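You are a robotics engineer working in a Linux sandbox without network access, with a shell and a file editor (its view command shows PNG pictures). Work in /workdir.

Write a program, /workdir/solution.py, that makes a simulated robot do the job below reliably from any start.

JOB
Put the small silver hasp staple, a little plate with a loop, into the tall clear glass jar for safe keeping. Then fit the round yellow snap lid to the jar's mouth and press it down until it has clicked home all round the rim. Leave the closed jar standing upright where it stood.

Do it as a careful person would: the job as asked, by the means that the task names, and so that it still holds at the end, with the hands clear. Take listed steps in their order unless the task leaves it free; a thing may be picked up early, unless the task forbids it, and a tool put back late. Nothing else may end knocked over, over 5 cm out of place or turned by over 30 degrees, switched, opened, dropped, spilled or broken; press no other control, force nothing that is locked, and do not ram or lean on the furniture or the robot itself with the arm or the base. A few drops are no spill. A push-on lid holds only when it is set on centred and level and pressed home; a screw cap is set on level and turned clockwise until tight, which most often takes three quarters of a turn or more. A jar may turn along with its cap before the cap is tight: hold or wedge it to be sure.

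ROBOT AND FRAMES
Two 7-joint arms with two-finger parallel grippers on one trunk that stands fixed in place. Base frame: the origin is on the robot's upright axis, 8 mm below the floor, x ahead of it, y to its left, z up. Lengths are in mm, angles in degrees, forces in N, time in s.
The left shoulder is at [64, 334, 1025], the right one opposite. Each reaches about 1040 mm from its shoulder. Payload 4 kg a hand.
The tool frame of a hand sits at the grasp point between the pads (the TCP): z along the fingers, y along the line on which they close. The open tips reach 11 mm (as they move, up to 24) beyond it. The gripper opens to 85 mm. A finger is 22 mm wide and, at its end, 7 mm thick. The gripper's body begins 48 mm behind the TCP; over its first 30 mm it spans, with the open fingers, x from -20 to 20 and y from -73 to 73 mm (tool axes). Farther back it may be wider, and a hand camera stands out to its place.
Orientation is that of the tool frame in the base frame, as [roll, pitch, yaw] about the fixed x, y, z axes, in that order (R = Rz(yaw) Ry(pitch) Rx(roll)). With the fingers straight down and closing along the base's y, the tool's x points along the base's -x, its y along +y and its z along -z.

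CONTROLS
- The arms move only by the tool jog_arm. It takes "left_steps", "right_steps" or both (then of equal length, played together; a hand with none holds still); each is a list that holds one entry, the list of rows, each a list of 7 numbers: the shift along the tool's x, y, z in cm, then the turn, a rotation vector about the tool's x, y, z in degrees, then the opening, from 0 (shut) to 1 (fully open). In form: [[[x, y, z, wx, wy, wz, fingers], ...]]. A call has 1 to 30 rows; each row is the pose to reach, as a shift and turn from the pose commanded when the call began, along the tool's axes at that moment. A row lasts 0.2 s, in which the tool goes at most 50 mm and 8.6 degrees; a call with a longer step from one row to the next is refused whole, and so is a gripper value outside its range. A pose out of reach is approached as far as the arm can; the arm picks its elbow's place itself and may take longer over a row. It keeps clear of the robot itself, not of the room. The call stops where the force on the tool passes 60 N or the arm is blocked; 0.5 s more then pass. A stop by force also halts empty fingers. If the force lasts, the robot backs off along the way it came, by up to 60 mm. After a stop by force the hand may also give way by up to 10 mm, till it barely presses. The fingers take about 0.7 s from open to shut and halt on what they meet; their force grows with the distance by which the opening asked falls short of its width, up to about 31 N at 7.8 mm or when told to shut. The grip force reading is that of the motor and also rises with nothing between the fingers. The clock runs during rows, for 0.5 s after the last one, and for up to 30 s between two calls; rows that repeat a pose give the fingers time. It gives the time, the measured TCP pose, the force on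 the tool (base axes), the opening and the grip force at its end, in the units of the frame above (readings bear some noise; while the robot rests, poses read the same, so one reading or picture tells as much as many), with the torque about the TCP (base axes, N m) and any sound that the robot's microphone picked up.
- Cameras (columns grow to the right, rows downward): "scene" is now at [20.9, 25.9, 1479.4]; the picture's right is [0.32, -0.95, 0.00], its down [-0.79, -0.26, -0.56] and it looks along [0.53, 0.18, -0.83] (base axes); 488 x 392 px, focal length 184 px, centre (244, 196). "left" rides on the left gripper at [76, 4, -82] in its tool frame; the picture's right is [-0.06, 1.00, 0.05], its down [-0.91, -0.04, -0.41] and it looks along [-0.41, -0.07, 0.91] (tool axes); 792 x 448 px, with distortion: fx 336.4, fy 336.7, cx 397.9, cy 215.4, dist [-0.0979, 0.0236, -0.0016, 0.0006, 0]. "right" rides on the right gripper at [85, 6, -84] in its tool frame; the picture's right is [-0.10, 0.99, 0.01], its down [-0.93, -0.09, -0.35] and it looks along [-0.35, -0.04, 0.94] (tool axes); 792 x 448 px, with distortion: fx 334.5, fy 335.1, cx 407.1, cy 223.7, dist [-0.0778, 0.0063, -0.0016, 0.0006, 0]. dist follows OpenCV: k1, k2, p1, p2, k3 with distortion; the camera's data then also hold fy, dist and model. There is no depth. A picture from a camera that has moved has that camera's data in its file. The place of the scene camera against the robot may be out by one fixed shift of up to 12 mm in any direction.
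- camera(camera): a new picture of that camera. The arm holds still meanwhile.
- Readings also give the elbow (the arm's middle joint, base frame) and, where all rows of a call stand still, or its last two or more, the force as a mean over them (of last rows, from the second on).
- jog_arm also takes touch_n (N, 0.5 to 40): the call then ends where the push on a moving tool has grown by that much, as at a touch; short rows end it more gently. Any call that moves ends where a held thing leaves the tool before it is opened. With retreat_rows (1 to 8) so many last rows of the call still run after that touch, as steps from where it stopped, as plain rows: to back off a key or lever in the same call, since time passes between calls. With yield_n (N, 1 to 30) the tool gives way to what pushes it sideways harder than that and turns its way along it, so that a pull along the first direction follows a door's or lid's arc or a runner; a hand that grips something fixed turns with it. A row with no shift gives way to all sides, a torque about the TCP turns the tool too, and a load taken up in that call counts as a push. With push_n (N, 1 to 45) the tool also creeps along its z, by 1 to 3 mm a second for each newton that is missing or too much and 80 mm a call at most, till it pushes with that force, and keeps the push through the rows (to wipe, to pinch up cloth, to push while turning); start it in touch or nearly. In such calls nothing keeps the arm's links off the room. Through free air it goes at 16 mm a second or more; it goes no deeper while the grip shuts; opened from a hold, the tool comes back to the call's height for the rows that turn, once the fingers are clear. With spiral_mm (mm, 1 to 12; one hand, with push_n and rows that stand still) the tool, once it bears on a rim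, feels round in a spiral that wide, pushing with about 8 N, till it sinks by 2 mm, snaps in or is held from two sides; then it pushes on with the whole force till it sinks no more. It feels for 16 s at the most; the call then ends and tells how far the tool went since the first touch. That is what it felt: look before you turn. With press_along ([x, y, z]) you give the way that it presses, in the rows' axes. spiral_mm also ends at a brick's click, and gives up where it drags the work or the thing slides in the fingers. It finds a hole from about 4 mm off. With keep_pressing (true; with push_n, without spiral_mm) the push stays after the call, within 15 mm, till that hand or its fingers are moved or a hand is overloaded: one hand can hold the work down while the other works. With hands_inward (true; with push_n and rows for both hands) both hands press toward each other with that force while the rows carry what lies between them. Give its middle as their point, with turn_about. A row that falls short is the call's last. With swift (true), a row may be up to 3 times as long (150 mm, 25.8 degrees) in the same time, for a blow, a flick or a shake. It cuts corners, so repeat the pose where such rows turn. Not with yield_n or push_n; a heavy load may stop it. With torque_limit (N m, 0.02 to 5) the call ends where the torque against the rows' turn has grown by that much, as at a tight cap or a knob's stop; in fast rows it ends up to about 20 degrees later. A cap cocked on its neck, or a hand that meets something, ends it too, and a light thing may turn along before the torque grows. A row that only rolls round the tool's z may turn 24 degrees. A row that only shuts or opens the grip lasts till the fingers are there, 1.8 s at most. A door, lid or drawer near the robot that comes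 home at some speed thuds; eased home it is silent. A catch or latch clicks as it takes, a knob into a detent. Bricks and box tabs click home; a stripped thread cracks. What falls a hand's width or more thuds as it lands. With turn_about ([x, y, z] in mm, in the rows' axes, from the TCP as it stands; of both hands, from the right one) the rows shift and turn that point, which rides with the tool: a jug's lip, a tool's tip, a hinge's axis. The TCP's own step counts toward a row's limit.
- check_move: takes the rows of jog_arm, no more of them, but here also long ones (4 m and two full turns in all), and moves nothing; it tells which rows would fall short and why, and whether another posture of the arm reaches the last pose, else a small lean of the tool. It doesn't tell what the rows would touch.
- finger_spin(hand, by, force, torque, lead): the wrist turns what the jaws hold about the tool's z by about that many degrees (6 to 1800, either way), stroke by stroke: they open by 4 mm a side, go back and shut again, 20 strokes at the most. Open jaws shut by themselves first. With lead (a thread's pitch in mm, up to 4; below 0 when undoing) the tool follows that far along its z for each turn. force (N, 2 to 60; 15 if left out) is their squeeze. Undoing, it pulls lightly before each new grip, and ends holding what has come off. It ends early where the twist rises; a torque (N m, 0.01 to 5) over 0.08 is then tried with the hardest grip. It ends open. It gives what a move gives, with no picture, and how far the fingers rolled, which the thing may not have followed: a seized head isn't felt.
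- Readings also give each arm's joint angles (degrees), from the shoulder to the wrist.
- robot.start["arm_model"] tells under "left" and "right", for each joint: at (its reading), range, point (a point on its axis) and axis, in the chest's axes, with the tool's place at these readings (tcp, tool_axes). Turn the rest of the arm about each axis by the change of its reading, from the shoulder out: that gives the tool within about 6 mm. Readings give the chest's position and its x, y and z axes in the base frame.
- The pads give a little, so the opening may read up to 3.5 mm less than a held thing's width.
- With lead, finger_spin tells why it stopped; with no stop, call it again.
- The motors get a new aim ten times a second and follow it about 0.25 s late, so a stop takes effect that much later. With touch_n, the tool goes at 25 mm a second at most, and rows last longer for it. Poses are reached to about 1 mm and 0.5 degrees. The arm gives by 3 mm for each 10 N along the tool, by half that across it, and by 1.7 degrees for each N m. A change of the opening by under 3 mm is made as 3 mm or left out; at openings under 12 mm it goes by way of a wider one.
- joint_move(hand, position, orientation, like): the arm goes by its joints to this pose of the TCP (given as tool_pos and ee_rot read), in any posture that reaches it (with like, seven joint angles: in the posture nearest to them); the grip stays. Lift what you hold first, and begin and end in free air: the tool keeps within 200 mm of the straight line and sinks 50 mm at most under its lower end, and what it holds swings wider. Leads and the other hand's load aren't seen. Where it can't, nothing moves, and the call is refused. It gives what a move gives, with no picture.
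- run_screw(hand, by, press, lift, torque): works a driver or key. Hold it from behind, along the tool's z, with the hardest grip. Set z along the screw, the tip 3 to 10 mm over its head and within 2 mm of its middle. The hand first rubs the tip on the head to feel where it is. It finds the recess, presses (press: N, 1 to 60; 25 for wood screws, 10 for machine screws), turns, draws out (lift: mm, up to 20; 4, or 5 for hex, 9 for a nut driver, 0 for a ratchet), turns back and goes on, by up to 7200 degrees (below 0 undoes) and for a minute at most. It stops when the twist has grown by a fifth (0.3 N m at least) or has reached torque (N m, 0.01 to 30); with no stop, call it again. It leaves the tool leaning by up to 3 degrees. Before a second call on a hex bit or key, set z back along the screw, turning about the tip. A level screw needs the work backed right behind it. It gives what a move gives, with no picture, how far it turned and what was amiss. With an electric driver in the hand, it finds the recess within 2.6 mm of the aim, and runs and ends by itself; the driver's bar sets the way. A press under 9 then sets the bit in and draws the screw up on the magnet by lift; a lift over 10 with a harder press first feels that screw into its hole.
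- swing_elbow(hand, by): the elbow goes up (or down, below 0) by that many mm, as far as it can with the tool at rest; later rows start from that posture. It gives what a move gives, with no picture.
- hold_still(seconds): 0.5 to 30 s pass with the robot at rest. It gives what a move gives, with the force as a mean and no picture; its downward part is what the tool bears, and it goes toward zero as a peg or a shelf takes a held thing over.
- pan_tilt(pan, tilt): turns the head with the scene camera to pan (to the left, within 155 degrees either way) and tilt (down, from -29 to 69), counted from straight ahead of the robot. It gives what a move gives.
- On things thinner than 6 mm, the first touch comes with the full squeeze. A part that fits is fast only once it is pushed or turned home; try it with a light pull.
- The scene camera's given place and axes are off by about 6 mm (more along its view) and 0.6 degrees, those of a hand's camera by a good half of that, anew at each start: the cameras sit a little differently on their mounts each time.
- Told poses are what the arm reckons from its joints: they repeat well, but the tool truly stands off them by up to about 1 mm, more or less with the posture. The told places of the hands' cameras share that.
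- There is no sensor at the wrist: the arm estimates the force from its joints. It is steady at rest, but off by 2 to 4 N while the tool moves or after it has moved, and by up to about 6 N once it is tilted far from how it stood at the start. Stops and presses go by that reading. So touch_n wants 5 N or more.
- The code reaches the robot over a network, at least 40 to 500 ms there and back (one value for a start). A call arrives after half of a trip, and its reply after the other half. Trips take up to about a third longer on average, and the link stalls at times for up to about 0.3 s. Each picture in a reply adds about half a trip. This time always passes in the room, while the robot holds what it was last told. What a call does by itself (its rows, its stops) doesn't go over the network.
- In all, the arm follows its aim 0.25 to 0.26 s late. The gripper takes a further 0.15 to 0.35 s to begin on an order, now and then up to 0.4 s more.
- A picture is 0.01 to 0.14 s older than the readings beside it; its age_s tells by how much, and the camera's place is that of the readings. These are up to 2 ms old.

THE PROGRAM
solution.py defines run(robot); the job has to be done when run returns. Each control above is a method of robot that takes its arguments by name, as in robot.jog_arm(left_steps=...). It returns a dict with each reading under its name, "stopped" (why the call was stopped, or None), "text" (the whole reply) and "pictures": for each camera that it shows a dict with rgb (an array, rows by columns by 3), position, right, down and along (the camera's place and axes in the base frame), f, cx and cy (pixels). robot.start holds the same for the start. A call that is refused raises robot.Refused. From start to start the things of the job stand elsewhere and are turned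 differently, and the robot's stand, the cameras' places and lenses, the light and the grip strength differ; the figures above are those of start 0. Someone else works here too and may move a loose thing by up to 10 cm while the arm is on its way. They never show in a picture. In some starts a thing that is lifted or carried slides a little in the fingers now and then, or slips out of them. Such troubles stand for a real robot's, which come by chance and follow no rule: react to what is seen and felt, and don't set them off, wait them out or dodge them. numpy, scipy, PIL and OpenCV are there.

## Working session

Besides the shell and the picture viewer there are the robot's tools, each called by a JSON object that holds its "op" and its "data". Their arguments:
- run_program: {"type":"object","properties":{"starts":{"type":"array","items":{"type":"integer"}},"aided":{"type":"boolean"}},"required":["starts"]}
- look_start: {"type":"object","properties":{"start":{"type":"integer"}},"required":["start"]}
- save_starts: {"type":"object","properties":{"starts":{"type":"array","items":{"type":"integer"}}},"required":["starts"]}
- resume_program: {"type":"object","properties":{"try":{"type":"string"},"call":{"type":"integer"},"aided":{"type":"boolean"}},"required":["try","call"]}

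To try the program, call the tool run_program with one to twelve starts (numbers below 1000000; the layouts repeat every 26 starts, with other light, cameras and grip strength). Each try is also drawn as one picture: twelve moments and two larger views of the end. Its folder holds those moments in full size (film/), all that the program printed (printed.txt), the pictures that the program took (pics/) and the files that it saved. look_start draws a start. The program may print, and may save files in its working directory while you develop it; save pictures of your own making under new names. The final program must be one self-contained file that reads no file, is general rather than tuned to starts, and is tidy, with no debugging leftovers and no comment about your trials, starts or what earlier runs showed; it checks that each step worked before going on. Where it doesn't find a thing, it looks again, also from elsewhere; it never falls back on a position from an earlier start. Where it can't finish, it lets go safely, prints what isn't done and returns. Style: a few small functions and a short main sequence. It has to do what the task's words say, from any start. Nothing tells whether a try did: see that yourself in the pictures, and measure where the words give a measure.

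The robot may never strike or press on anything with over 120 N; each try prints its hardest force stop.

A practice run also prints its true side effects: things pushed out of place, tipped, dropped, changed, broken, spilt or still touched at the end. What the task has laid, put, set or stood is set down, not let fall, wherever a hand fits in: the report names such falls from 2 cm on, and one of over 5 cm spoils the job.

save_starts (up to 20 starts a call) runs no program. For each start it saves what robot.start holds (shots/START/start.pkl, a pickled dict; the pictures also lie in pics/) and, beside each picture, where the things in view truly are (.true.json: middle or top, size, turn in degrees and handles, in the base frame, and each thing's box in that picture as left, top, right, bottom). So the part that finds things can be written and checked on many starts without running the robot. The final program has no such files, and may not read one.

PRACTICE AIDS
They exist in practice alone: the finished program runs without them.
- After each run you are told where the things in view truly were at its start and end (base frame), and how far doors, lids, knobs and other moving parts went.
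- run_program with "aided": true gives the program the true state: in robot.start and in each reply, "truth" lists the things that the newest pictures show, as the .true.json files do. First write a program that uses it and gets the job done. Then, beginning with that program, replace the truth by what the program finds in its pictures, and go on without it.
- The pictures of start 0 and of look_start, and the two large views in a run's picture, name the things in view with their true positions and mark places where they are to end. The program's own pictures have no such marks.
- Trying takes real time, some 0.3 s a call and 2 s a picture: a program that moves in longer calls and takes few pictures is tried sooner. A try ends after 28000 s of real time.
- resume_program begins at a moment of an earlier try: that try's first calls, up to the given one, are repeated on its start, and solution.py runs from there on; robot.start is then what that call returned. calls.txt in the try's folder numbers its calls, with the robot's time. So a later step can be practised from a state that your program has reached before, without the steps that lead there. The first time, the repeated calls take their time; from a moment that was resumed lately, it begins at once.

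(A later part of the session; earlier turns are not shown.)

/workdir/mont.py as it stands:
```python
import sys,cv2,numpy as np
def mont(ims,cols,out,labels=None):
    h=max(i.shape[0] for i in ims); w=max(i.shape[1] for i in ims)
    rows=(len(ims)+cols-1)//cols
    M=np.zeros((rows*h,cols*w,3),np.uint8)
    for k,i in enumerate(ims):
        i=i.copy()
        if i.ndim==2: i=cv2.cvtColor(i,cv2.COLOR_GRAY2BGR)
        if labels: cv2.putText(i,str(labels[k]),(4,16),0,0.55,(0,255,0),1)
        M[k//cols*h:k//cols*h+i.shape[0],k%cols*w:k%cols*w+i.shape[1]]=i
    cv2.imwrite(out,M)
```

{"op": "run_program", "data": {"starts": [1], "aided": true}}

```text
start 1: the program ran to its end; ended at 28 s after 22 calls; force stops 0; side effects: none; picture: runs/003_start1/film.png
truly, at the start (base frame, mm): hasp staple middle [777.0, 283.0, 785.0], turned 75.0 degrees; glass storage jar middle [737.0, -33.0, 856.0], turned -55.0 degrees
truly, at the end (base frame, mm): hasp staple middle [777.0, 283.0, 785.0], turned 75.0 degrees; glass storage jar middle [737.0, -33.0, 856.0], turned -55.0 degrees; old punched disc middle [830.0, 235.0, 775.0], turned -58.0 degrees; old punched disc middle [861.0, 242.0, 775.0], turned -55.0 degrees; punched disc middle [841.0, 213.0, 775.0], turned -68.0 degrees; old punched disc middle [863.0, 213.0, 775.0], turned -87.0 degrees; punched disc middle [861.0, 175.0, 775.0], turned -24.0 degrees; punched disc middle [884.0, 198.0, 775.0], turned -6.0 degrees; punched disc middle [858.0, 168.0, 775.0], turned -25.0 degrees; old punched disc middle [876.0, 181.0, 775.0], turned -75.0 degrees; old punched disc middle [849.0, 157.0, 775.0], turned -82.0 degrees; punched disc middle [874.0, 151.0, 775.0], turned -30.0 degrees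; old punched disc middle [909.0, 171.0, 775.0], turned 9.0 degrees; old punched disc middle [951.0, 278.0, 775.0], turned -12.0 degrees; old punched disc middle [965.0, 279.0, 775.0], turned -73.0 degrees; steel backing bar middle [957.0, 451.0, 788.0], turned -96.0 degrees
[777.0, 283.0, 785.0], 'size': [30.0, 22.0, 22.0], 'yaw': 75.0, 'tilt': 0, 'foot_top_z': [774.0, 796.0]}, 'glass storage jar': {'name': 'glass storage jar', 'centre': [737.0, -33.0, 856.0], 'size': [100.0, 100.0, 164.0], 'yaw': -55.0, 'tilt': 0, 'foot_top_z': [774.0, 938.0]}, 'lid': {'name': 'lid', 'centre': [719.0, -252.0, 787.0], 'size': [100.0, 100.0, 25.0], 'yaw': -96.0, 'tilt': 0, 'foot_top_z': [774.0, 800.0]}}
right [ 719. -252.  887.] -> [720.1, -250.6, 887.1] [179.9, 0.1, 180.0] None []
right [ 639. -252.  847.] -> [638.5, -252.2, 846.9] [-179.8, 30.3, -179.7] None []
right [ 719. -252. 1087.] -> [712.6, -253.0, 1066.1] [179.9, 2.4, -180.0] None []
right [ 757.  -33. 1056.] -> [713.6, -248.9, 1066.0] [179.9, 2.3, 180.0] None []
right [797. -33. 996.] -> [713.7, -246.6, 1065.6] [179.9, 2.4, 180.0] None []
right [ 737.  -33. 1106.] -> [713.9, -243.5, 1065.2] [179.9, 2.4, 180.0] None []
right [ 500 -350 1150] -> [499.2, -350.3, 1150.0] [179.9, 0.5, 180.0] None []
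left [ 777.  283. 1085.] -> [669.0, 354.1, 1122.9] [-179.9, 0.4, -179.9] None []
left [777. 283. 865.] -> [775.2, 283.3, 864.9] [180.0, 0.5, 179.9] None []
left [777. 283. 865.] -> [775.1, 282.5, 863.9] [180.0, 0.5, 179.9] None []
{'hasp staple': {'name': 'hasp staple', 'centre': [777.0, 283.0, 785.0], 'size': [30.0, 22.0, 22.0], 'yaw': 75.0, 'tilt': 0, 'foot_top_z': [774.0, 796.0]}, 'glass storage jar': {'name': 'glass storage jar', 'centre': [737.0, -33.0, 856.0], 'size': [100.0, 100.0, 164.0], 'yaw': -55.0, 'tilt': 0, 'foot_top_z': [774.0, 938.0]}, 'lid': {'name': 'lid', 'centre': [719.0, -252.0, 787.0], 'size': [100.0, 100.0, 25.0], 'yaw': -96.0, 'tilt': 0, 'foot_top_z': [774.0, 800.0]}, 'hole punch': {'name': 'hole punch', 'centre': [1115.0, -204.0, 783.0], 'size': [26.0, 24.0, 110.0], 'yaw': -8.0, 'tilt': 86, 'foot_top_z': [764.0, 803.0]}, 'ball-pein hammer': {'name': 'ball-pein hammer', 'centre': [983.0, -515.0, 787.0], 'size': [288.0, 100.0, 30.0], 'yaw': 33.0, 'tilt': 2, 'foot_top_z': [769.0, 806.0]}, 'spare bolt guide': {'name': 'spare bolt guide', 'centre': [992.0, -582.0, 779.0], 'size': [18.0, 54.0, 10.0], 'yaw': -21.0, 'tilt': 0, 'foot_top_z': [774.0, 784.0]}, 'old punched disc': {'name': 'old punched disc', 'centre': [923.0, 293.0, 775.0], 'size': [10.0, 10.0, 1.0], 'yaw': 130.0, 'tilt': 180, 'foot_top_z': [774.0, 776.0]}, 'punched disc': {'name': 'punched disc', 'centre': [912.0, 246.0, 775.0], 'size': [10.0, 10.0, 1.0], 'yaw': -80.0, 'tilt': 0, 'foot_top_z': [774.0, 776.0]}}
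```

```bash
cd /workdir; cat runs/003_start1/printed.txt | cut -c1-600; cat runs/003_start1/calls.txt | cut -c1-400; ls -R runs/003_start1
```

```text
[{'name': 'hasp staple', 'centre': [777.0, 283.0, 785.0], 'size': [30.0, 22.0, 22.0], 'yaw': 75.0, 'tilt': 0, 'foot_top_z': [774.0, 796.0]}, {'name': 'glass storage jar', 'centre': [737.0, -33.0, 856.0], 'size': [100.0, 100.0, 164.0], 'yaw': -55.0, 'tilt': 0, 'foot_top_z': [774.0, 938.0]}]
left [ 600  400 1150] -> [599.8, 400.7, 1151.2] [-180.0, 0.0, 180.0] None []
clock: 3.0
left_tool_pos: [599.8, 400.7, 1151.2]
left_ee_rot: [-180.0, 0.0, 180.0]
left_wrist_force: [0.9, 0.1, -2.0]
left_moment: [-0.01, 0.05, 0.1]
left_opening: 85.2
left_grasp_force: 0.1
left_joint angles: [-11.1, 36.0, -10.2, 37.0, 6.2, 107.4, -175.3]
left_elbow: [300.0, 382.9, 1366.0]
right_tool_pos: [344.9, -148.8, 1200.5]
right_ee_rot: [-180.0, -0.1, -180.0]
right_wrist_force: [0.8, -0.8, -1.0]
right_moment: [0.11, 0.07, -0.1]
right_opening: 85.2
right_grasp_force: 0.1
right_joint angles: [28.1, 4.3, -4.6, 73.7, 0.3, 102.1, 147.4]
right_elbow: [89.9, -319.8, 1443.8]
left joints allow a turn about the tool's z of: [360.0, 0.0]
chest position: [0.0, -0.0, 1024.7]
chest axes: [[1.0, 0.0, 0.0], [0.0, 1.0, 0.0], [0.0, 0.0, 1.0]]
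head pan, tilt: [-3.8, 36.0]
dict_keys(['stopped', 'text', 'clock', 'left_tool_pos', 'left_ee_rot', 'left_wrist_force', 'left_moment', 'left_opening', 'left_grasp_force', 'left_joint angles', 'left_elbow', 'right_tool_pos', 'right_ee_rot', 'right_wrist_force', 'right_moment', 'right_opening', 'right_grasp_force', 'right_joint angles', 'right_elbow', "left joints allow a turn about the tool's z of", 'chest position', 'chest axes', 'head pan, tilt', 'truth', 'pictures'])
right [ 620 -100 1100] -> [620.5, -101.0, 1100.4] [-180.0, -0.2, 179.9] None []
taken dict_keys(['stopped', 'text', 'taken', 'truth', 'pictures'])
{'hasp staple': {'name': 'hasp staple', 'centre': [777.0, 283.0, 785.0], 'size': [30.0, 22.0, 22.0], 'yaw': 75.0, 'tilt': 0, 'foot_top_z': [774.0, 796.0]}, 'glass storage jar': {'name': 'glass storage jar', 'centre': [737.0, -33.0, 856.0], 'size': [100.0, 100.0, 164.0], 'yaw': -55.0, 'tilt': 0, 'foot_top_z': [774.0, 938.0]}, 'lid': {'name': 'lid', 'centre': [719.0, -252.0, 787.0], 'size': [100.0, 100.0, 25.0], 'yaw': -96.0, 'tilt': 0, 'foot_top_z': [774.0, 800.0]}}
right [ 719. -252.  887.] -> [720.1, -250.6, 887.1] [179.9, 0.1, 180.0] None []
right [ 639. -252.  847.] -> [638.5, -252.2, 846.9] [-179.8, 30.3, -179.7] None []
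right [ 719. -252. 1087.] -> [712.6, -253.0, 1066.1] [179.9, 2.4, -180.0] None []
right [ 757.  -33. 1056.] -> [713.6, -248.9, 1066.0] [179.9, 2.3, 180.0] None []
right [797. -33. 996.] -> [713.7, -246.6, 1065.6] [179.9, 2.4, 180.0] None []
right [ 737.  -33. 1106.] -> [713.9, -243.5, 1065.2] [179.9, 2.4, 180.0] None []
right [ 500 -350 1150] -> [499.2, -350.3, 1150.0] [179.9, 0.5, 180.0] None []
left [ 777.  283. 1085.] -> [669.0, 354.1, 1122.9] [-179.9, 0.4, -179.9] None []
left [777. 283. 865.] -> [775.2, 283.3, 864.9] [180.0, 0.5, 179.9] None []
left [777. 283. 865.] -> [775.1, 282.5, 863.9] [180.0, 0.5, 179.9] None []
{'hasp staple': {'name': 'hasp staple', 'centre': [777.0, 283.0, 785.0], 'size': [30.0, 22.0, 22.0], 'yaw': 75.0, 'tilt': 0, 'foot_top_z': [774.0, 796.0]}, 'glass storage jar': {'name': 'glass storage jar', 'centre': [737.0, -33.0, 856.0], 'size': [100.0, 100.0, 164.0], 'yaw': -55.0, 'tilt': 0, 'foot_top_z': [774.0, 938.0]}, 'lid': {'name': 'lid', 'centre': [719.0, -252.0, 787.0], 'size': [100.0, 100.0, 25.0], 'yaw': -96.0, 'tilt': 0, 'foot_top_z': [774.0, 800.0]}, 'hole punch': {'name': 'hole punch', 'centre': [1115.0, -204.0, 783.0], 'size': [26.0, 24.0, 110.0], 'yaw': -8.0, 'tilt': 86, 'foo
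1 3.0 s jog_arm
2 5.1 s jog_arm
3 5.3 s camera
4 5.5 s camera
5 7.7 s jog_arm
6 7.9 s camera
7 10.1 s jog_arm
8 10.2 s camera
9 13.8 s jog_arm
10 14.6 s jog_arm
11 14.9 s camera
12 15.9 s jog_arm
13 16.0 s camera
14 17.0 s jog_arm
15 19.5 s jog_arm
16 21.2 s jog_arm
17 21.4 s camera
18 25.3 s jog_arm
19 25.4 s camera
20 27.8 s jog_arm
21 27.9 s camera
22 28.1 s camera
runs/003_start1:
calls.txt
film
film.png
pics
printed.txt
solution.py

runs/003_start1/film:
00_0s.png
01_5s.png
02_5s.png
03_10s.png
04_16s.png
05_16s.png
06_21s.png
07_21s.png
08_28s.png
09_28s.png
10_28s.png
11_28s.png

runs/003_start1/pics:
000_left.json
000_left.png
000_right.json
000_right.png
000_scene.json
000_scene.png
004_left.json
004_left.png
005_right.json
005_right.png
007_right.json
007_right.png
009_right.json
009_right.png
013_right.json
013_right.png
016_right.json
016_right.png
021_left.json
021_left.png
023_left.json
023_left.png
026_left.json
026_left.png
027_scene.json
027_scene.png
```

View /workdir/runs/003_start1/film.png

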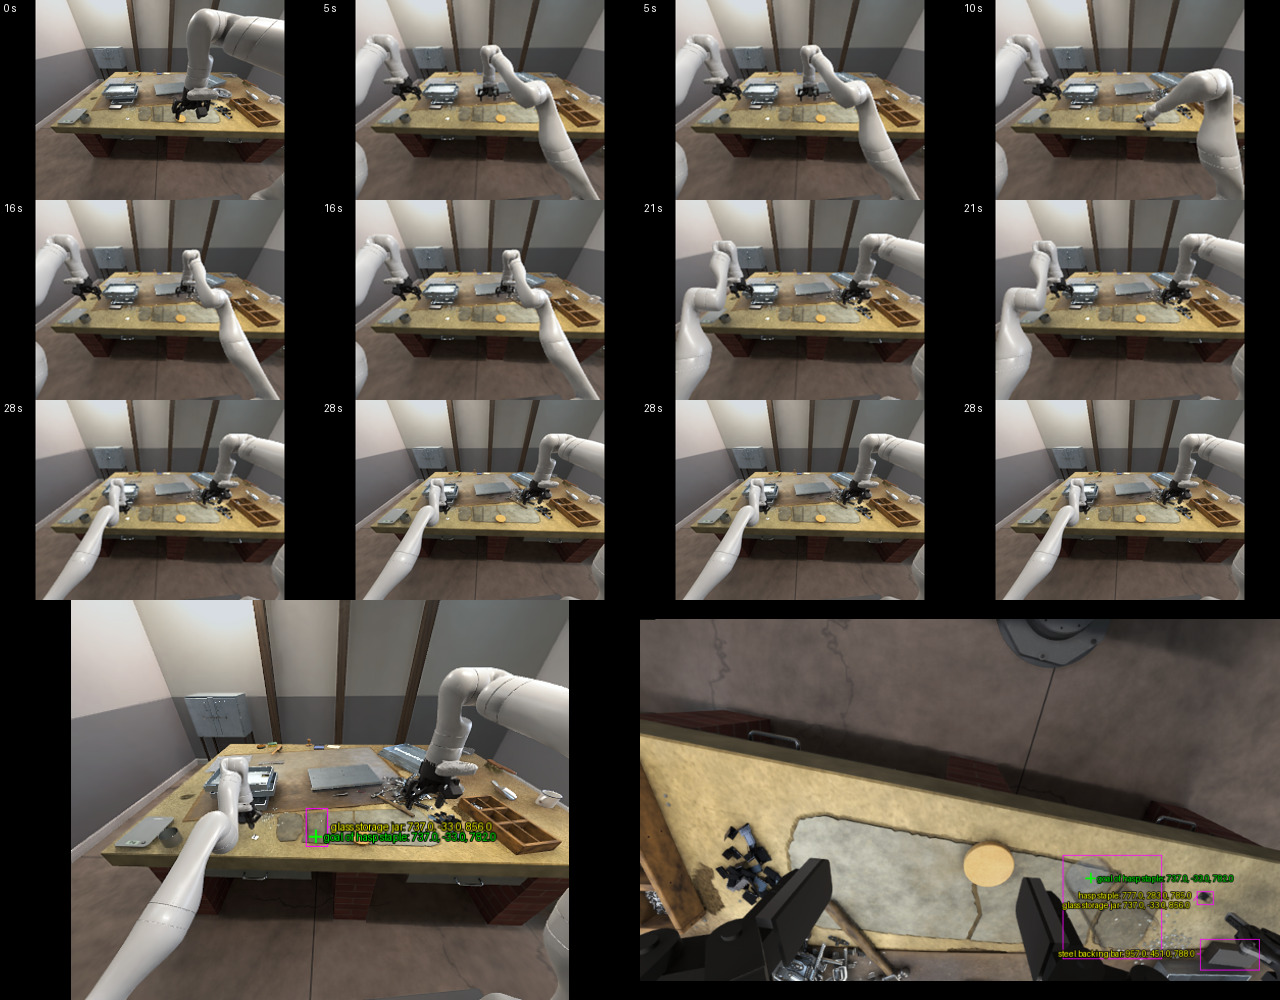

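```bash
cd /workdir; python3 -c "
from mont import *
n=['004_left','005_right','007_right','009_right','023_left','026_left']
mont([cv2.imread(f'runs/003_start1/pics/{s}.png') for s in n],2,'tmp/a.png',n)
"
```

```text
(no output)
```

View /workdir/tmp/a.png

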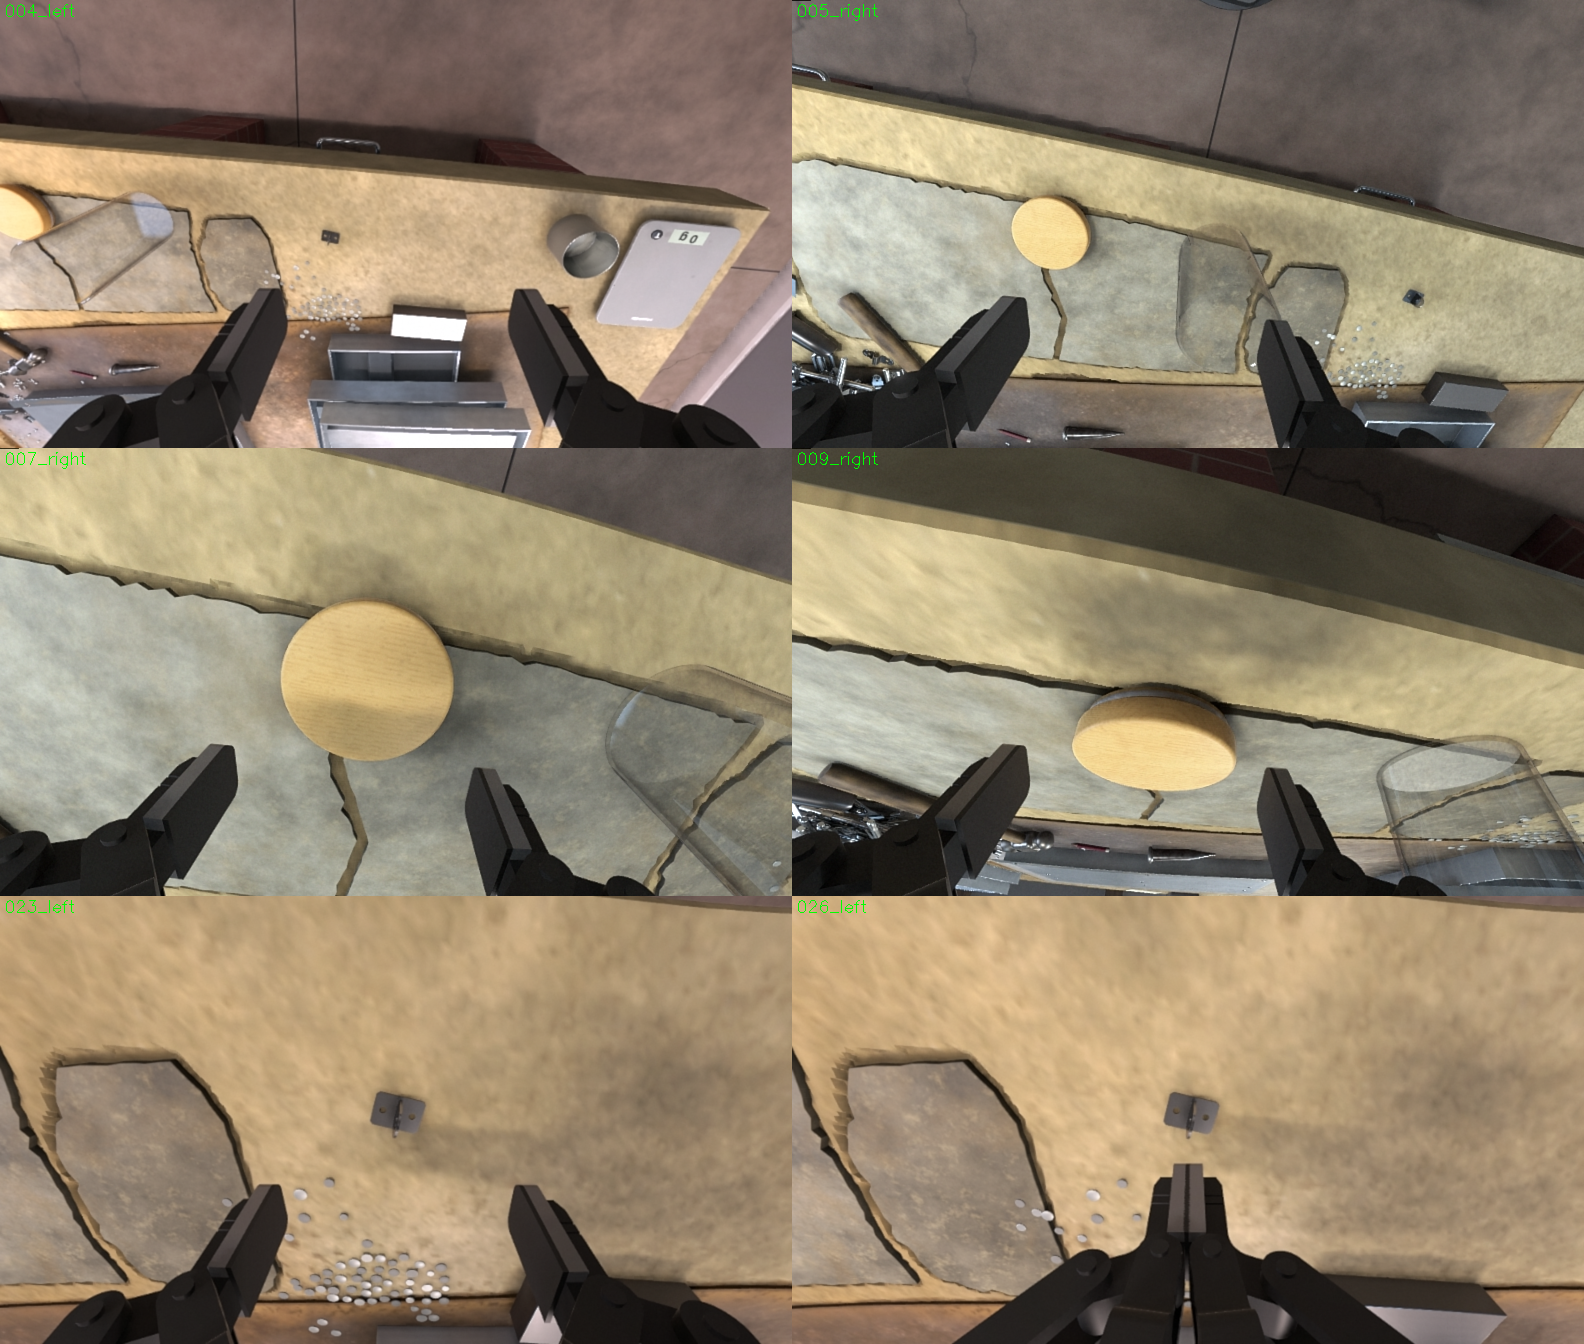

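```bash
cd /workdir; python3 -c "
import pickle,json,glob,numpy as np
from scipy.spatial.transform import Rotation as Rot
np.set_printoptions(precision=2,suppress=True,linewidth=200)
for s in range(0,32,2):
    d=pickle.load(open(f'shots/{s}/start.pkl','rb'))
    print(s,d['left_joint angles'],d['right_joint angles'],d['left_ee_rot'],d['right_ee_rot'])
    for h in ('left','right'):
        p=d['pictures'][h]; R=Rot.from_euler('xyz',d[h+'_ee_rot'],degrees=True).as_matrix()
        print('     ',R.T@(p['position']-d[h+'_tool_pos']),R.T@p['along'],p['f'],p['cx'],p['cy'],p['rgb'].shape,p.get('model'))
"
python3 -c "
from mont import *
a=cv2.imread('runs/003_start1/pics/009_right.png')
b=cv2.imread('runs/003_start1/pics/005_right.png')
c=cv2.imread('runs/003_start1/pics/026_left.png')
z=lambda i,k: cv2.resize(i,None,fx=k,fy=k,interpolation=cv2.INTER_CUBIC)
mont([z(a[220:360,260:460],4),z(b[215:400,330:596],3),z(c[180:320,300:500],4),z(a[263:448,526:792],3)],2,'tmp/a.png')
"
```

```text
0 [44.9, -3.6, 17.6, 78.5, 1.1, 104.9, 153.0] [36.9, 11.0, -2.3, 76.4, 0.4, 92.6, 140.9] [-180.0, 0.0, 180.0] [-180.0, 0.0, -180.0]
      [ 75.7   4.1 -82.4] [-0.41 -0.07  0.91] 336.4 397.9 215.4 (448, 792, 3) radial
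      [ 84.5   4.8 -84.9] [-0.35 -0.04  0.94] 334.5 407.1 223.7 (448, 792, 3) radial
2 [-55.0, 4.4, -2.7, 85.4, 0.2, 90.2, -127.7] [33.3, 9.6, -3.7, 64.9, 0.6, 105.5, 143.2] [-180.0, 0.0, -180.0] [180.0, 0.0, -180.0]
      [ 78.    4.5 -80.2] [-0.36 -0.01  0.93] 373.3 396.8 212.9 (448, 792, 3) radial
      [ 81.4   5.  -82.5] [-0.49  0.04  0.87] 335.2 397.3 216.3 (448, 792, 3) radial
4 [30.2, 8.3, -6.7, 70.7, 1.0, 101.1, 143.4] [30.6, 1.8, 0.8, 73.6, -0.1, 104.6, 150.3] [-180.0, 0.0, 180.0] [-180.0, 0.0, -180.0]
      [ 81.6  -4.5 -79.9] [-0.38 -0.06  0.92] 302.4 403.8 215.8 (448, 792, 3) radial
      [ 77.5  -5.4 -82.9] [-0.38  0.01  0.93] 364.2 392.9 237.4 (448, 792, 3) radial
6 [31.6, -3.6, 5.6, 81.7, 0.4, 101.9, 154.0] [34.5, 11.4, -5.3, 68.1, 1.1, 100.3, 140.6] [-180.0, -0.1, -180.0] [-180.0, 0.1, 180.0]
      [ 75.24   0.8  -82.27] [-0.42 -0.06  0.91] 368.7 375.7 224.9 (448, 792, 3) radial
      [ 82.05  -3.3  -85.44] [-0.44 -0.04  0.9 ] 316.5 409.8 222.2 (448, 792, 3) radial
8 [0.2, 13.4, -30.0, 76.8, 6.6, 91.6, 150.7] [31.8, 2.0, 1.2, 78.3, 0.0, 99.7, 149.4] [180.0, -0.1, 179.9] [-180.0, 0.0, 180.0]
      [ 78.24  -0.44 -82.66] [-0.36  0.05  0.93] 378.9 380.6 228.5 (448, 792, 3) radial
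      [ 76.3   1.1 -79.7] [-0.4   0.01  0.92] 322.7 402.2 233.0 (448, 792, 3) radial
10 [61.4, -3.8, 32.1, 79.8, 2.0, 103.4, 151.1] [29.9, 8.2, -6.3, 66.4, 0.9, 105.4, 144.1] [-180.0, 0.0, 179.9] [-180.0, 0.0, 180.0]
      [ 80.5   -0.14 -79.9 ] [-0.47  0.07  0.88] 376.3 372.2 228.1 (448, 792, 3) radial
      [ 84.8  -1.8 -86.1] [-0.39 -0.03  0.92] 359.9 387.1 227.9 (448, 792, 3) radial
12 [8.5, 9.2, -14.2, 79.0, 2.3, 92.0, 157.6] [35.3, 9.0, -1.8, 75.3, 0.3, 95.8, 142.9] [180.0, 0.0, -180.0] [-180.0, 0.0, 180.0]
      [ 82.3  -0.4 -82.8] [-0.4  -0.06  0.92] 315.5 383.9 218.4 (448, 792, 3) radial
      [ 82.7  -5.1 -82. ] [-0.5  -0.07  0.86] 297.2 372.2 210.6 (448, 792, 3) radial
14 [33.9, 5.3, 1.4, 69.6, -0.1, 105.0, 147.4] [-22.1, 13.7, -54.2, 79.7, 11.0, 92.1, 149.2] [-180.0, 0.0, -179.9] [179.9, 0.1, -179.9]
      [ 74.99   3.73 -80.4 ] [-0.36  0.06  0.93] 338.8 410.8 228.1 (448, 792, 3) radial
      [ 82.75   0.69 -85.44] [-0.48 -0.02  0.88] 302.4 378.8 231.9 (448, 792, 3) radial
16 [-24.8, 5.7, 30.2, 72.6, -3.0, 102.4, -125.8] [33.5, 9.5, -3.9, 69.1, 0.6, 101.4, 142.7] [-180.0, 0.0, -180.0] [180.0, 0.0, -180.0]
      [ 81.8  -2.9 -79.5] [-0.37  0.02  0.93] 333.2 403.8 221.3 (448, 792, 3) radial
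      [ 84.7  -5.7 -85. ] [-0.5  -0.01  0.87] 292.3 372.5 221.1 (448, 792, 3) radial
18 [6.1, 17.2, -29.7, 70.9, 8.5, 94.0, 145.9] [-41.7, 12.1, -69.9, 83.6, 11.4, 92.0, 152.6] [180.0, 0.0, -180.0] [180.0, 0.1, -180.0]
      [ 75.6  -5.3 -81.1] [-0.47  0.03  0.88] 351.8 384.5 226.9 (448, 792, 3) radial
      [ 75.96   1.9  -80.53] [-0.51 -0.06  0.86] 326.3 419.8 219.4 (448, 792, 3) radial
20 [35.5, 15.5, -9.0, 63.7, 2.4, 101.0, 136.4] [88.0, -13.5, 46.7, 75.5, 10.7, 113.6, 142.3] [-180.0, 0.0, 179.9] [-179.9, -0.1, -179.9]
      [ 75.29  -5.43 -80.9 ] [-0.43  0.04  0.9 ] 286.9 415.4 214.8 (448, 792, 3) radial
      [ 78.84   2.2  -79.87] [-0.47 -0.05  0.88] 287.2 409.5 230.0 (448, 792, 3) radial
22 [2.6, 14.7, -29.7, 74.8, 7.2, 92.3, 148.9] [-15.6, 14.9, -49.8, 77.9, 11.3, 92.2, 147.3] [-180.0, 0.0, 179.9] [180.0, 0.0, -180.0]
      [ 75.8   -0.23 -80.2 ] [-0.35 -0.05  0.93] 314.7 378.1 225.4 (448, 792, 3) radial
      [ 81.5   3.6 -78.9] [-0.49 -0.02  0.87] 367.8 380.4 213.4 (448, 792, 3) radial
24 [21.4, 7.7, -16.2, 72.5, 2.2, 100.2, 142.9] [25.0, 0.5, -4.5, 82.4, 0.0, 97.1, 150.5] [-180.0, 0.0, 180.0] [-180.0, 0.0, -180.0]
      [ 82.    0.6 -80.8] [-0.36  0.03  0.93] 298.6 405.3 220.6 (448, 792, 3) radial
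      [ 77.1  -2.6 -85.3] [-0.46  0.05  0.88] 347.9 394.3 227.8 (448, 792, 3) radial
26 [-22.3, 10.0, -48.2, 81.1, 7.5, 92.0, 154.8] [36.5, 8.9, -0.5, 79.0, 0.1, 92.1, 143.0] [-180.0, 0.1, 179.9] [-180.0, 0.0, -180.0]
      [ 74.06   0.77 -80.23] [-0.48  0.02  0.88] 344.8 372.2 224.6 (448, 792, 3) radial
      [ 76.1  -1.3 -81.3] [-0.44  0.01  0.9 ] 290.5 402.9 230.0 (448, 792, 3) radial
28 [-41.3, 4.6, 11.5, 85.2, -0.9, 90.2, -127.2] [29.6, 8.9, -8.3, 71.5, 1.2, 99.9, 142.5] [180.0, 0.0, -180.0] [180.0, -0.2, -179.9]
      [ 77.2  -2.4 -85.6] [-0.46  0.03  0.89] 331.0 393.1 237.4 (448, 792, 3) radial
      [ 75.9   -3.17 -84.94] [-0.45  0.01  0.89] 300.6 401.6 210.6 (448, 792, 3) radial
30 [19.6, 4.5, -14.5, 80.2, 1.2, 95.4, 146.0] [125.3, -19.9, 85.4, 84.2, 20.0, 97.1, 142.5] [-180.0, 0.0, 180.0] [180.0, 0.0, -179.9]
      [ 79.4   1.  -85.9] [-0.45  0.03  0.89] 328.4 399.5 227.8 (448, 792, 3) radial
      [ 78.9    0.94 -82.4 ] [-0.36  0.03  0.93] 304.7 408.6 221.2 (448, 792, 3) radial
```

View /workdir/tmp/a.png

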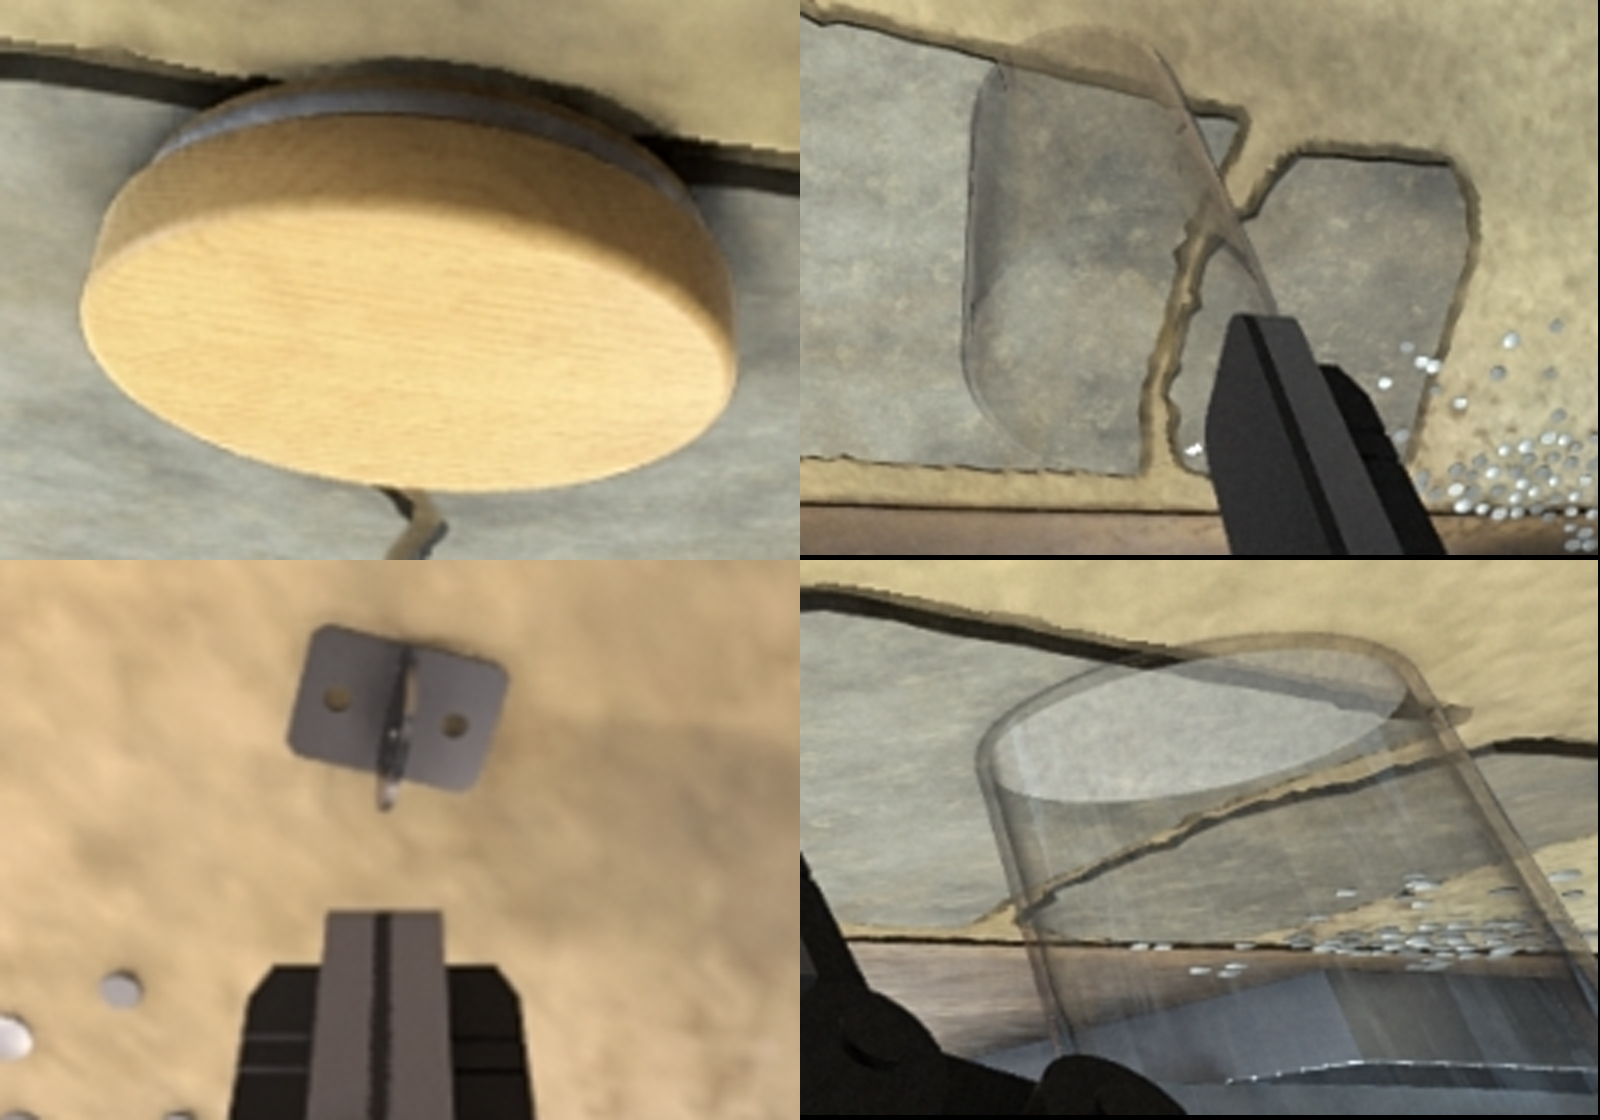

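```bash
cd /workdir; cat > base.py <<'E'
import numpy as np, pickle
from scipy.spatial.transform import Rotation as Rot
np.set_printoptions(precision=1,suppress=True,linewidth=200)
HANDS=('left','right'); SIDE={'left':1,'right':-1}
def unit(a): return np.array([np.cos(np.radians(a)),np.sin(np.radians(a)),0.])
UP=np.array([0,0,1.])
def att(h,t):
    c,s=np.cos(np.radians(t)),np.sin(np.radians(t))
    z=c*unit(h)-s*UP; x=s*unit(h)+c*UP
    return np.column_stack([x,np.cross(z,x),z])
def tip(w): return np.sqrt(57.5**2-(w/2-5.5)**2)-33
def stretch(h,p,R): return np.linalg.norm(p-310*R[:,2]-[64,334*SIDE[h],1025])
class Bot:
    def __init__(s,robot):
        s.r=robot; s.st=robot.start; s.op={h:min(85,robot.start[h+'_opening']) for h in HANDS}; s.T={}; s.note(s.st); s.pics=[]; s.verbose=True
    def note(s,rep):
        if 'left_tool_pos' in rep: s.st=rep
        for x in rep.get('truth') or []: s.T[x['name']]=x
        return rep
    def show(s,tag,hs,rep):
        if not s.verbose: return
        known=('clock','left_','right_','chest','head')
        print(tag,rep['stopped'],[l for l in rep['text'].split('\n') if not l.startswith(known)])
        for h in hs: print('    ',h,rep[h+'_tool_pos'],rep[h+'_ee_rot'],'F',rep[h+'_wrist_force'],'op',rep[h+'_opening'],rep[h+'_grasp_force'],np.round(rep[h+'_joint angles']).astype(int))
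    def pose(s,h):
        return np.array(s.st[h+'_tool_pos']),Rot.from_euler('xyz',s.st[h+'_ee_rot'],degrees=True).as_matrix()
    def move(s,goals,op=None,step=40,hold=0,**kw):
        D={}
        for h,(p,R) in goals.items():
            p0,R0=s.pose(h)
            if op is not None: s.op[h]=op
            D[h]=np.r_[R0.T@(np.array(p)-p0)/10,Rot.from_matrix(R0.T@R).as_rotvec(degrees=True)]
        n=int(max(max(1,np.ceil(np.linalg.norm(d[:3])*10/step),np.ceil(np.linalg.norm(d[3:])/8)) for d in D.values()))
        n=min(n,30-hold)
        a={h+'_steps':[[[*(d*min(k,n)/n),s.op[h]/85] for k in range(1,n+1+hold)]] for h,d in D.items()}
        rep=s.note(s.r.jog_arm(**a,**kw))
        s.show(f'move {[np.array(g[0]) for g in goals.values()]} {kw}',goals,rep)
        return rep
    def shift(s,hs,d,**kw):
        return s.move({h:(s.pose(h)[0]+d,s.pose(h)[1]) for h in hs},**kw)
    def jm(s,h,p,R):
        rep=s.note(s.r.joint_move(hand=h,position=list(map(float,p)),orientation=list(Rot.from_matrix(R).as_euler('xyz',degrees=True)),like=[0,10,0,80,0,50,0]))
        s.show('jm',[h],rep)
    def cam(s,c,tag=''):
        rep=s.note(s.r.camera(camera=c)); p=dict(rep['pictures'][c]); p['cam']=c; p['tag']=tag; p['truth']=rep.get('truth')
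        if c!='scene': p['tool']=s.pose(c); p['opening']=s.st[c+'_opening']
        s.pics.append(p); return p
E
cat > e1.py <<'E'
def lid_pose(C,h,mid,spread,gap=0,w=60,t=45):
    hd=mid-SIDE[h]*spread; R=att(hd,t)
    return C-(np.sqrt(50**2-w*w/4)+gap)*unit(hd)-R@[11,0,tip(w)],R
def run(robot):
    b=Bot(robot)
    b.jm('left',[600,280,1100],att(0,50)); b.jm('right',[600,-220,1100],att(0,50))
    b.cam('left');b.cam('right')
    J=np.array(b.T['glass storage jar']['centre']); S=np.array(b.T['hasp staple']['centre']); L=np.array(b.T['lid']['centre'])
    z0=b.T['lid']['foot_top_z'][0]; J[2]=S[2]=L[2]=z0
    yaw=b.T['hasp staple']['yaw']; hd=yaw%180-90
    R=att(hd,65); g=S+UP*12-R@[0,0,23]
    b.move({'left':(g+UP*60,R)},op=30); b.cam('left')
    b.move({'left':(g,R)},step=15); b.cam('left')
    b.shift(['left'],0,op=0,hold=2); b.cam('left')
    b.shift(['left'],UP*230); b.cam('left')
    R=att(-28,65); g=J+UP*200-R@[0,0,23]
    b.move({'left':(g+15*unit(-28),R)}); b.cam('left')
    b.move({'right':(J+UP*130-unit(60)*260,att(60,0))}); b.cam('right')
    b.shift(['left'],-UP*140,step=5,touch_n=6); b.cam('left'); b.cam('right')
    b.shift(['left'],UP*12); 
    b.shift(['left'],0,op=14,hold=2); b.cam('left'); b.cam('right')
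    b.shift(['left'],UP*150); b.cam('left')
    b.move({h:lid_pose(L+UP*260,h,0,65,15) for h in HANDS},op=60)
E
cat base.py e1.py > solution.py
```

```text
(no output)
```

{"op": "run_program", "data": {"starts": [1], "aided": true}}

```text
start 1: the program ran to its end; ended at 45 s after 26 calls; force stops 0; side effects: none; picture: runs/004_start1/film.png
truly, at the start (base frame, mm): hasp staple middle [777.0, 283.0, 785.0], turned 75.0 degrees; glass storage jar middle [737.0, -33.0, 856.0], turned -55.0 degrees
truly, at the end (base frame, mm): hasp staple middle [751.0, -40.0, 790.0], turned 62.0 degrees; glass storage jar middle [737.0, -33.0, 856.0], turned -55.0 degrees; lid middle [719.0, -252.0, 787.0], turned -96.0 degrees; rivet middle [1017.0, -469.0, 777.0], turned -91.0 degrees
85.8, 807.1] [180.0, -25.0, -15.0] F [1.6, 0.9, -0.3] op 1.9 46.8 [ -9  54 -19  75  18  29   2]
move [array([ 766.8,  285.8, 1037.1])] {} None ["left joints allow a turn about the tool's z of: [190.0, -200.0]"]
     left [766.8, 285.7, 1038.3] [-180.0, -24.9, -15.0] F [2.3, 1.0, 0.5] op 1.9 47.0 [-10  42 -24  55  14  61   5]
move [array([741.7, -35.5, 994.8])] {} None ["left joints allow a turn about the tool's z of: [190.0, -180.0]"]
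     left [742.1, -35.1, 994.2] [-179.6, -25.1, -28.1] F [1.1, 1.4, 0.1] op 1.9 46.8 [ 22  53 -22  40  21  64  -8]
move [array([ 607. , -258.2,  904. ])] {} None ["right joints allow a turn about the tool's z of: [340.0, -120.0]"]
     right [607.3, -258.7, 903.6] [114.9, -90.0, 125.2] F [2.5, -2.8, -3.7] op 85.2 0.1 [-69 110 -88 103  26  26  84]
move [array([741.6, -35.2, 853.9])] {'touch_n': 6} stopped in row 19 (left hand): the force on the tool changed by as much as was asked; the commanded pose now lies on the row's line, as far along as the tool got ["left joints allow a turn about the tool's z of: [200.0, -190.0]", "stopped in row 19 (left hand): the force on the tool changed by as much as was asked; the commanded pose now lies on the row's line, as far along as the tool got"]
     left [742.1, -35.3, 910.9] [-179.7, -25.0, -28.1] F [1.6, 0.5, 2.2] op 1.9 46.9 [ 21  55 -20  51  22  52 -11]
move [array([742.1, -35.3, 922.9])] {} None ["left joints allow a turn about the tool's z of: [200.0, -190.0]"]
     left [740.9, -35.0, 922.4] [-179.8, -25.0, -28.0] F [2.8, 2.5, 0.6] op 1.9 47.4 [ 21  55 -20  50  22  53 -11]
move [array([740.9, -35. , 922.4])] {} None ["left joints allow a turn about the tool's z of: [200.0, -190.0]", 'heard: thud']
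     left [741.5, -35.5, 923.1] [-179.8, -25.1, -28.0] F [1.8, 0.8, 0.0] op 13.9 0.1 [ 21  55 -20  50  22  53 -11]
move [array([ 741.5,  -35.5, 1073.1])] {} None ["left joints allow a turn about the tool's z of: [180.0, -170.0]"]
     left [742.3, -34.4, 1072.4] [-179.8, -25.0, -28.0] F [1.6, 0.6, 0.4] op 13.9 0.1 [ 25  54 -20  22  19  80  -4]
move [array([ 686.8, -182.9, 1039.7]), array([ 686.8, -321.1, 1039.7])] {} None ["left joints allow a turn about the tool's z of: [170.0, -230.0]", "right joints allow a turn about the tool's z of: [270.0, -140.0]"]
     left [686.0, -183.7, 1040.5] [179.7, -45.2, -64.7] F [3.3, 1.0, 0.5] op 60.4 0.1 [ 15  53 -42  51  14  43  27]
     right [686.9, -320.8, 1039.8] [-179.8, -45.0, 65.0] F [2.6, -0.3, -1.5] op 60.4 0.2 [-48  60 -78  66  21  65  58]
```

```bash
cd /workdir; head -12 runs/004_start1/printed.txt | cut -c1-250; cat > seepics.py <<'E'
from mont import *
import glob,os
d=sys.argv[1]; a=int(sys.argv[2]) if len(sys.argv)>2 else 3; n=int(sys.argv[3]) if len(sys.argv)>3 else 12
k=float(sys.argv[4]) if len(sys.argv)>4 else 0.66
fs=sorted(glob.glob(d+'/pics/*.png'))[a:][:n]
mont([cv2.resize(cv2.imread(f),None,fx=k,fy=k,interpolation=cv2.INTER_AREA) for f in fs],int(round(2/k)),'tmp/a.png',[os.path.basename(f) for f in fs])
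E
python3 seepics.py runs/004_start1 3 15
```

```text
jm None []
     left [600.0, 279.4, 1099.8] [179.9, -40.1, 0.2] F [0.5, 2.6, 0.5] op 85.2 0.0 [-11   8 -22 102  17  32 -21]
jm None []
     right [600.4, -219.9, 1099.9] [-179.9, -39.9, -0.1] F [-0.1, 0.2, -2.0] op 85.2 0.1 [ 31   8  15 101  15  33 -26]
move [array([767.6, 285.5, 866.8])] {} None ["left joints allow a turn about the tool's z of: [200.0, -220.0]"]
     left [767.6, 285.4, 866.0] [180.0, -24.9, -15.1] F [0.5, 1.3, 0.5] op 29.5 0.1 [-10  50 -21  72  17  36   2]
move [array([767.6, 285.5, 806.8])] {} None ["left joints allow a turn about the tool's z of: [200.0, -230.0]"]
     left [767.1, 285.5, 807.3] [-180.0, -25.1, -15.1] F [1.5, 0.5, 0.5] op 29.5 0.1 [ -9  54 -19  75  18  29   2]
move [array([767.1, 285.5, 807.3])] {} None ["left joints allow a turn about the tool's z of: [200.0, -230.0]"]
     left [766.8, 285.8, 807.1] [180.0, -25.0, -15.0] F [1.6, 0.9, -0.3] op 1.9 46.8 [ -9  54 -19  75  18  29   2]
move [array([ 766.8,  285.8, 1037.1])] {} None ["left joints allow a turn about the tool's z of: [190.0, -200.0]"]
     left [766.8, 285.7, 1038.3] [-180.0, -24.9, -15.0] F [2.3, 1.0, 0.5] op 1.9 47.0 [-10  42 -24  55  14  61   5]
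```

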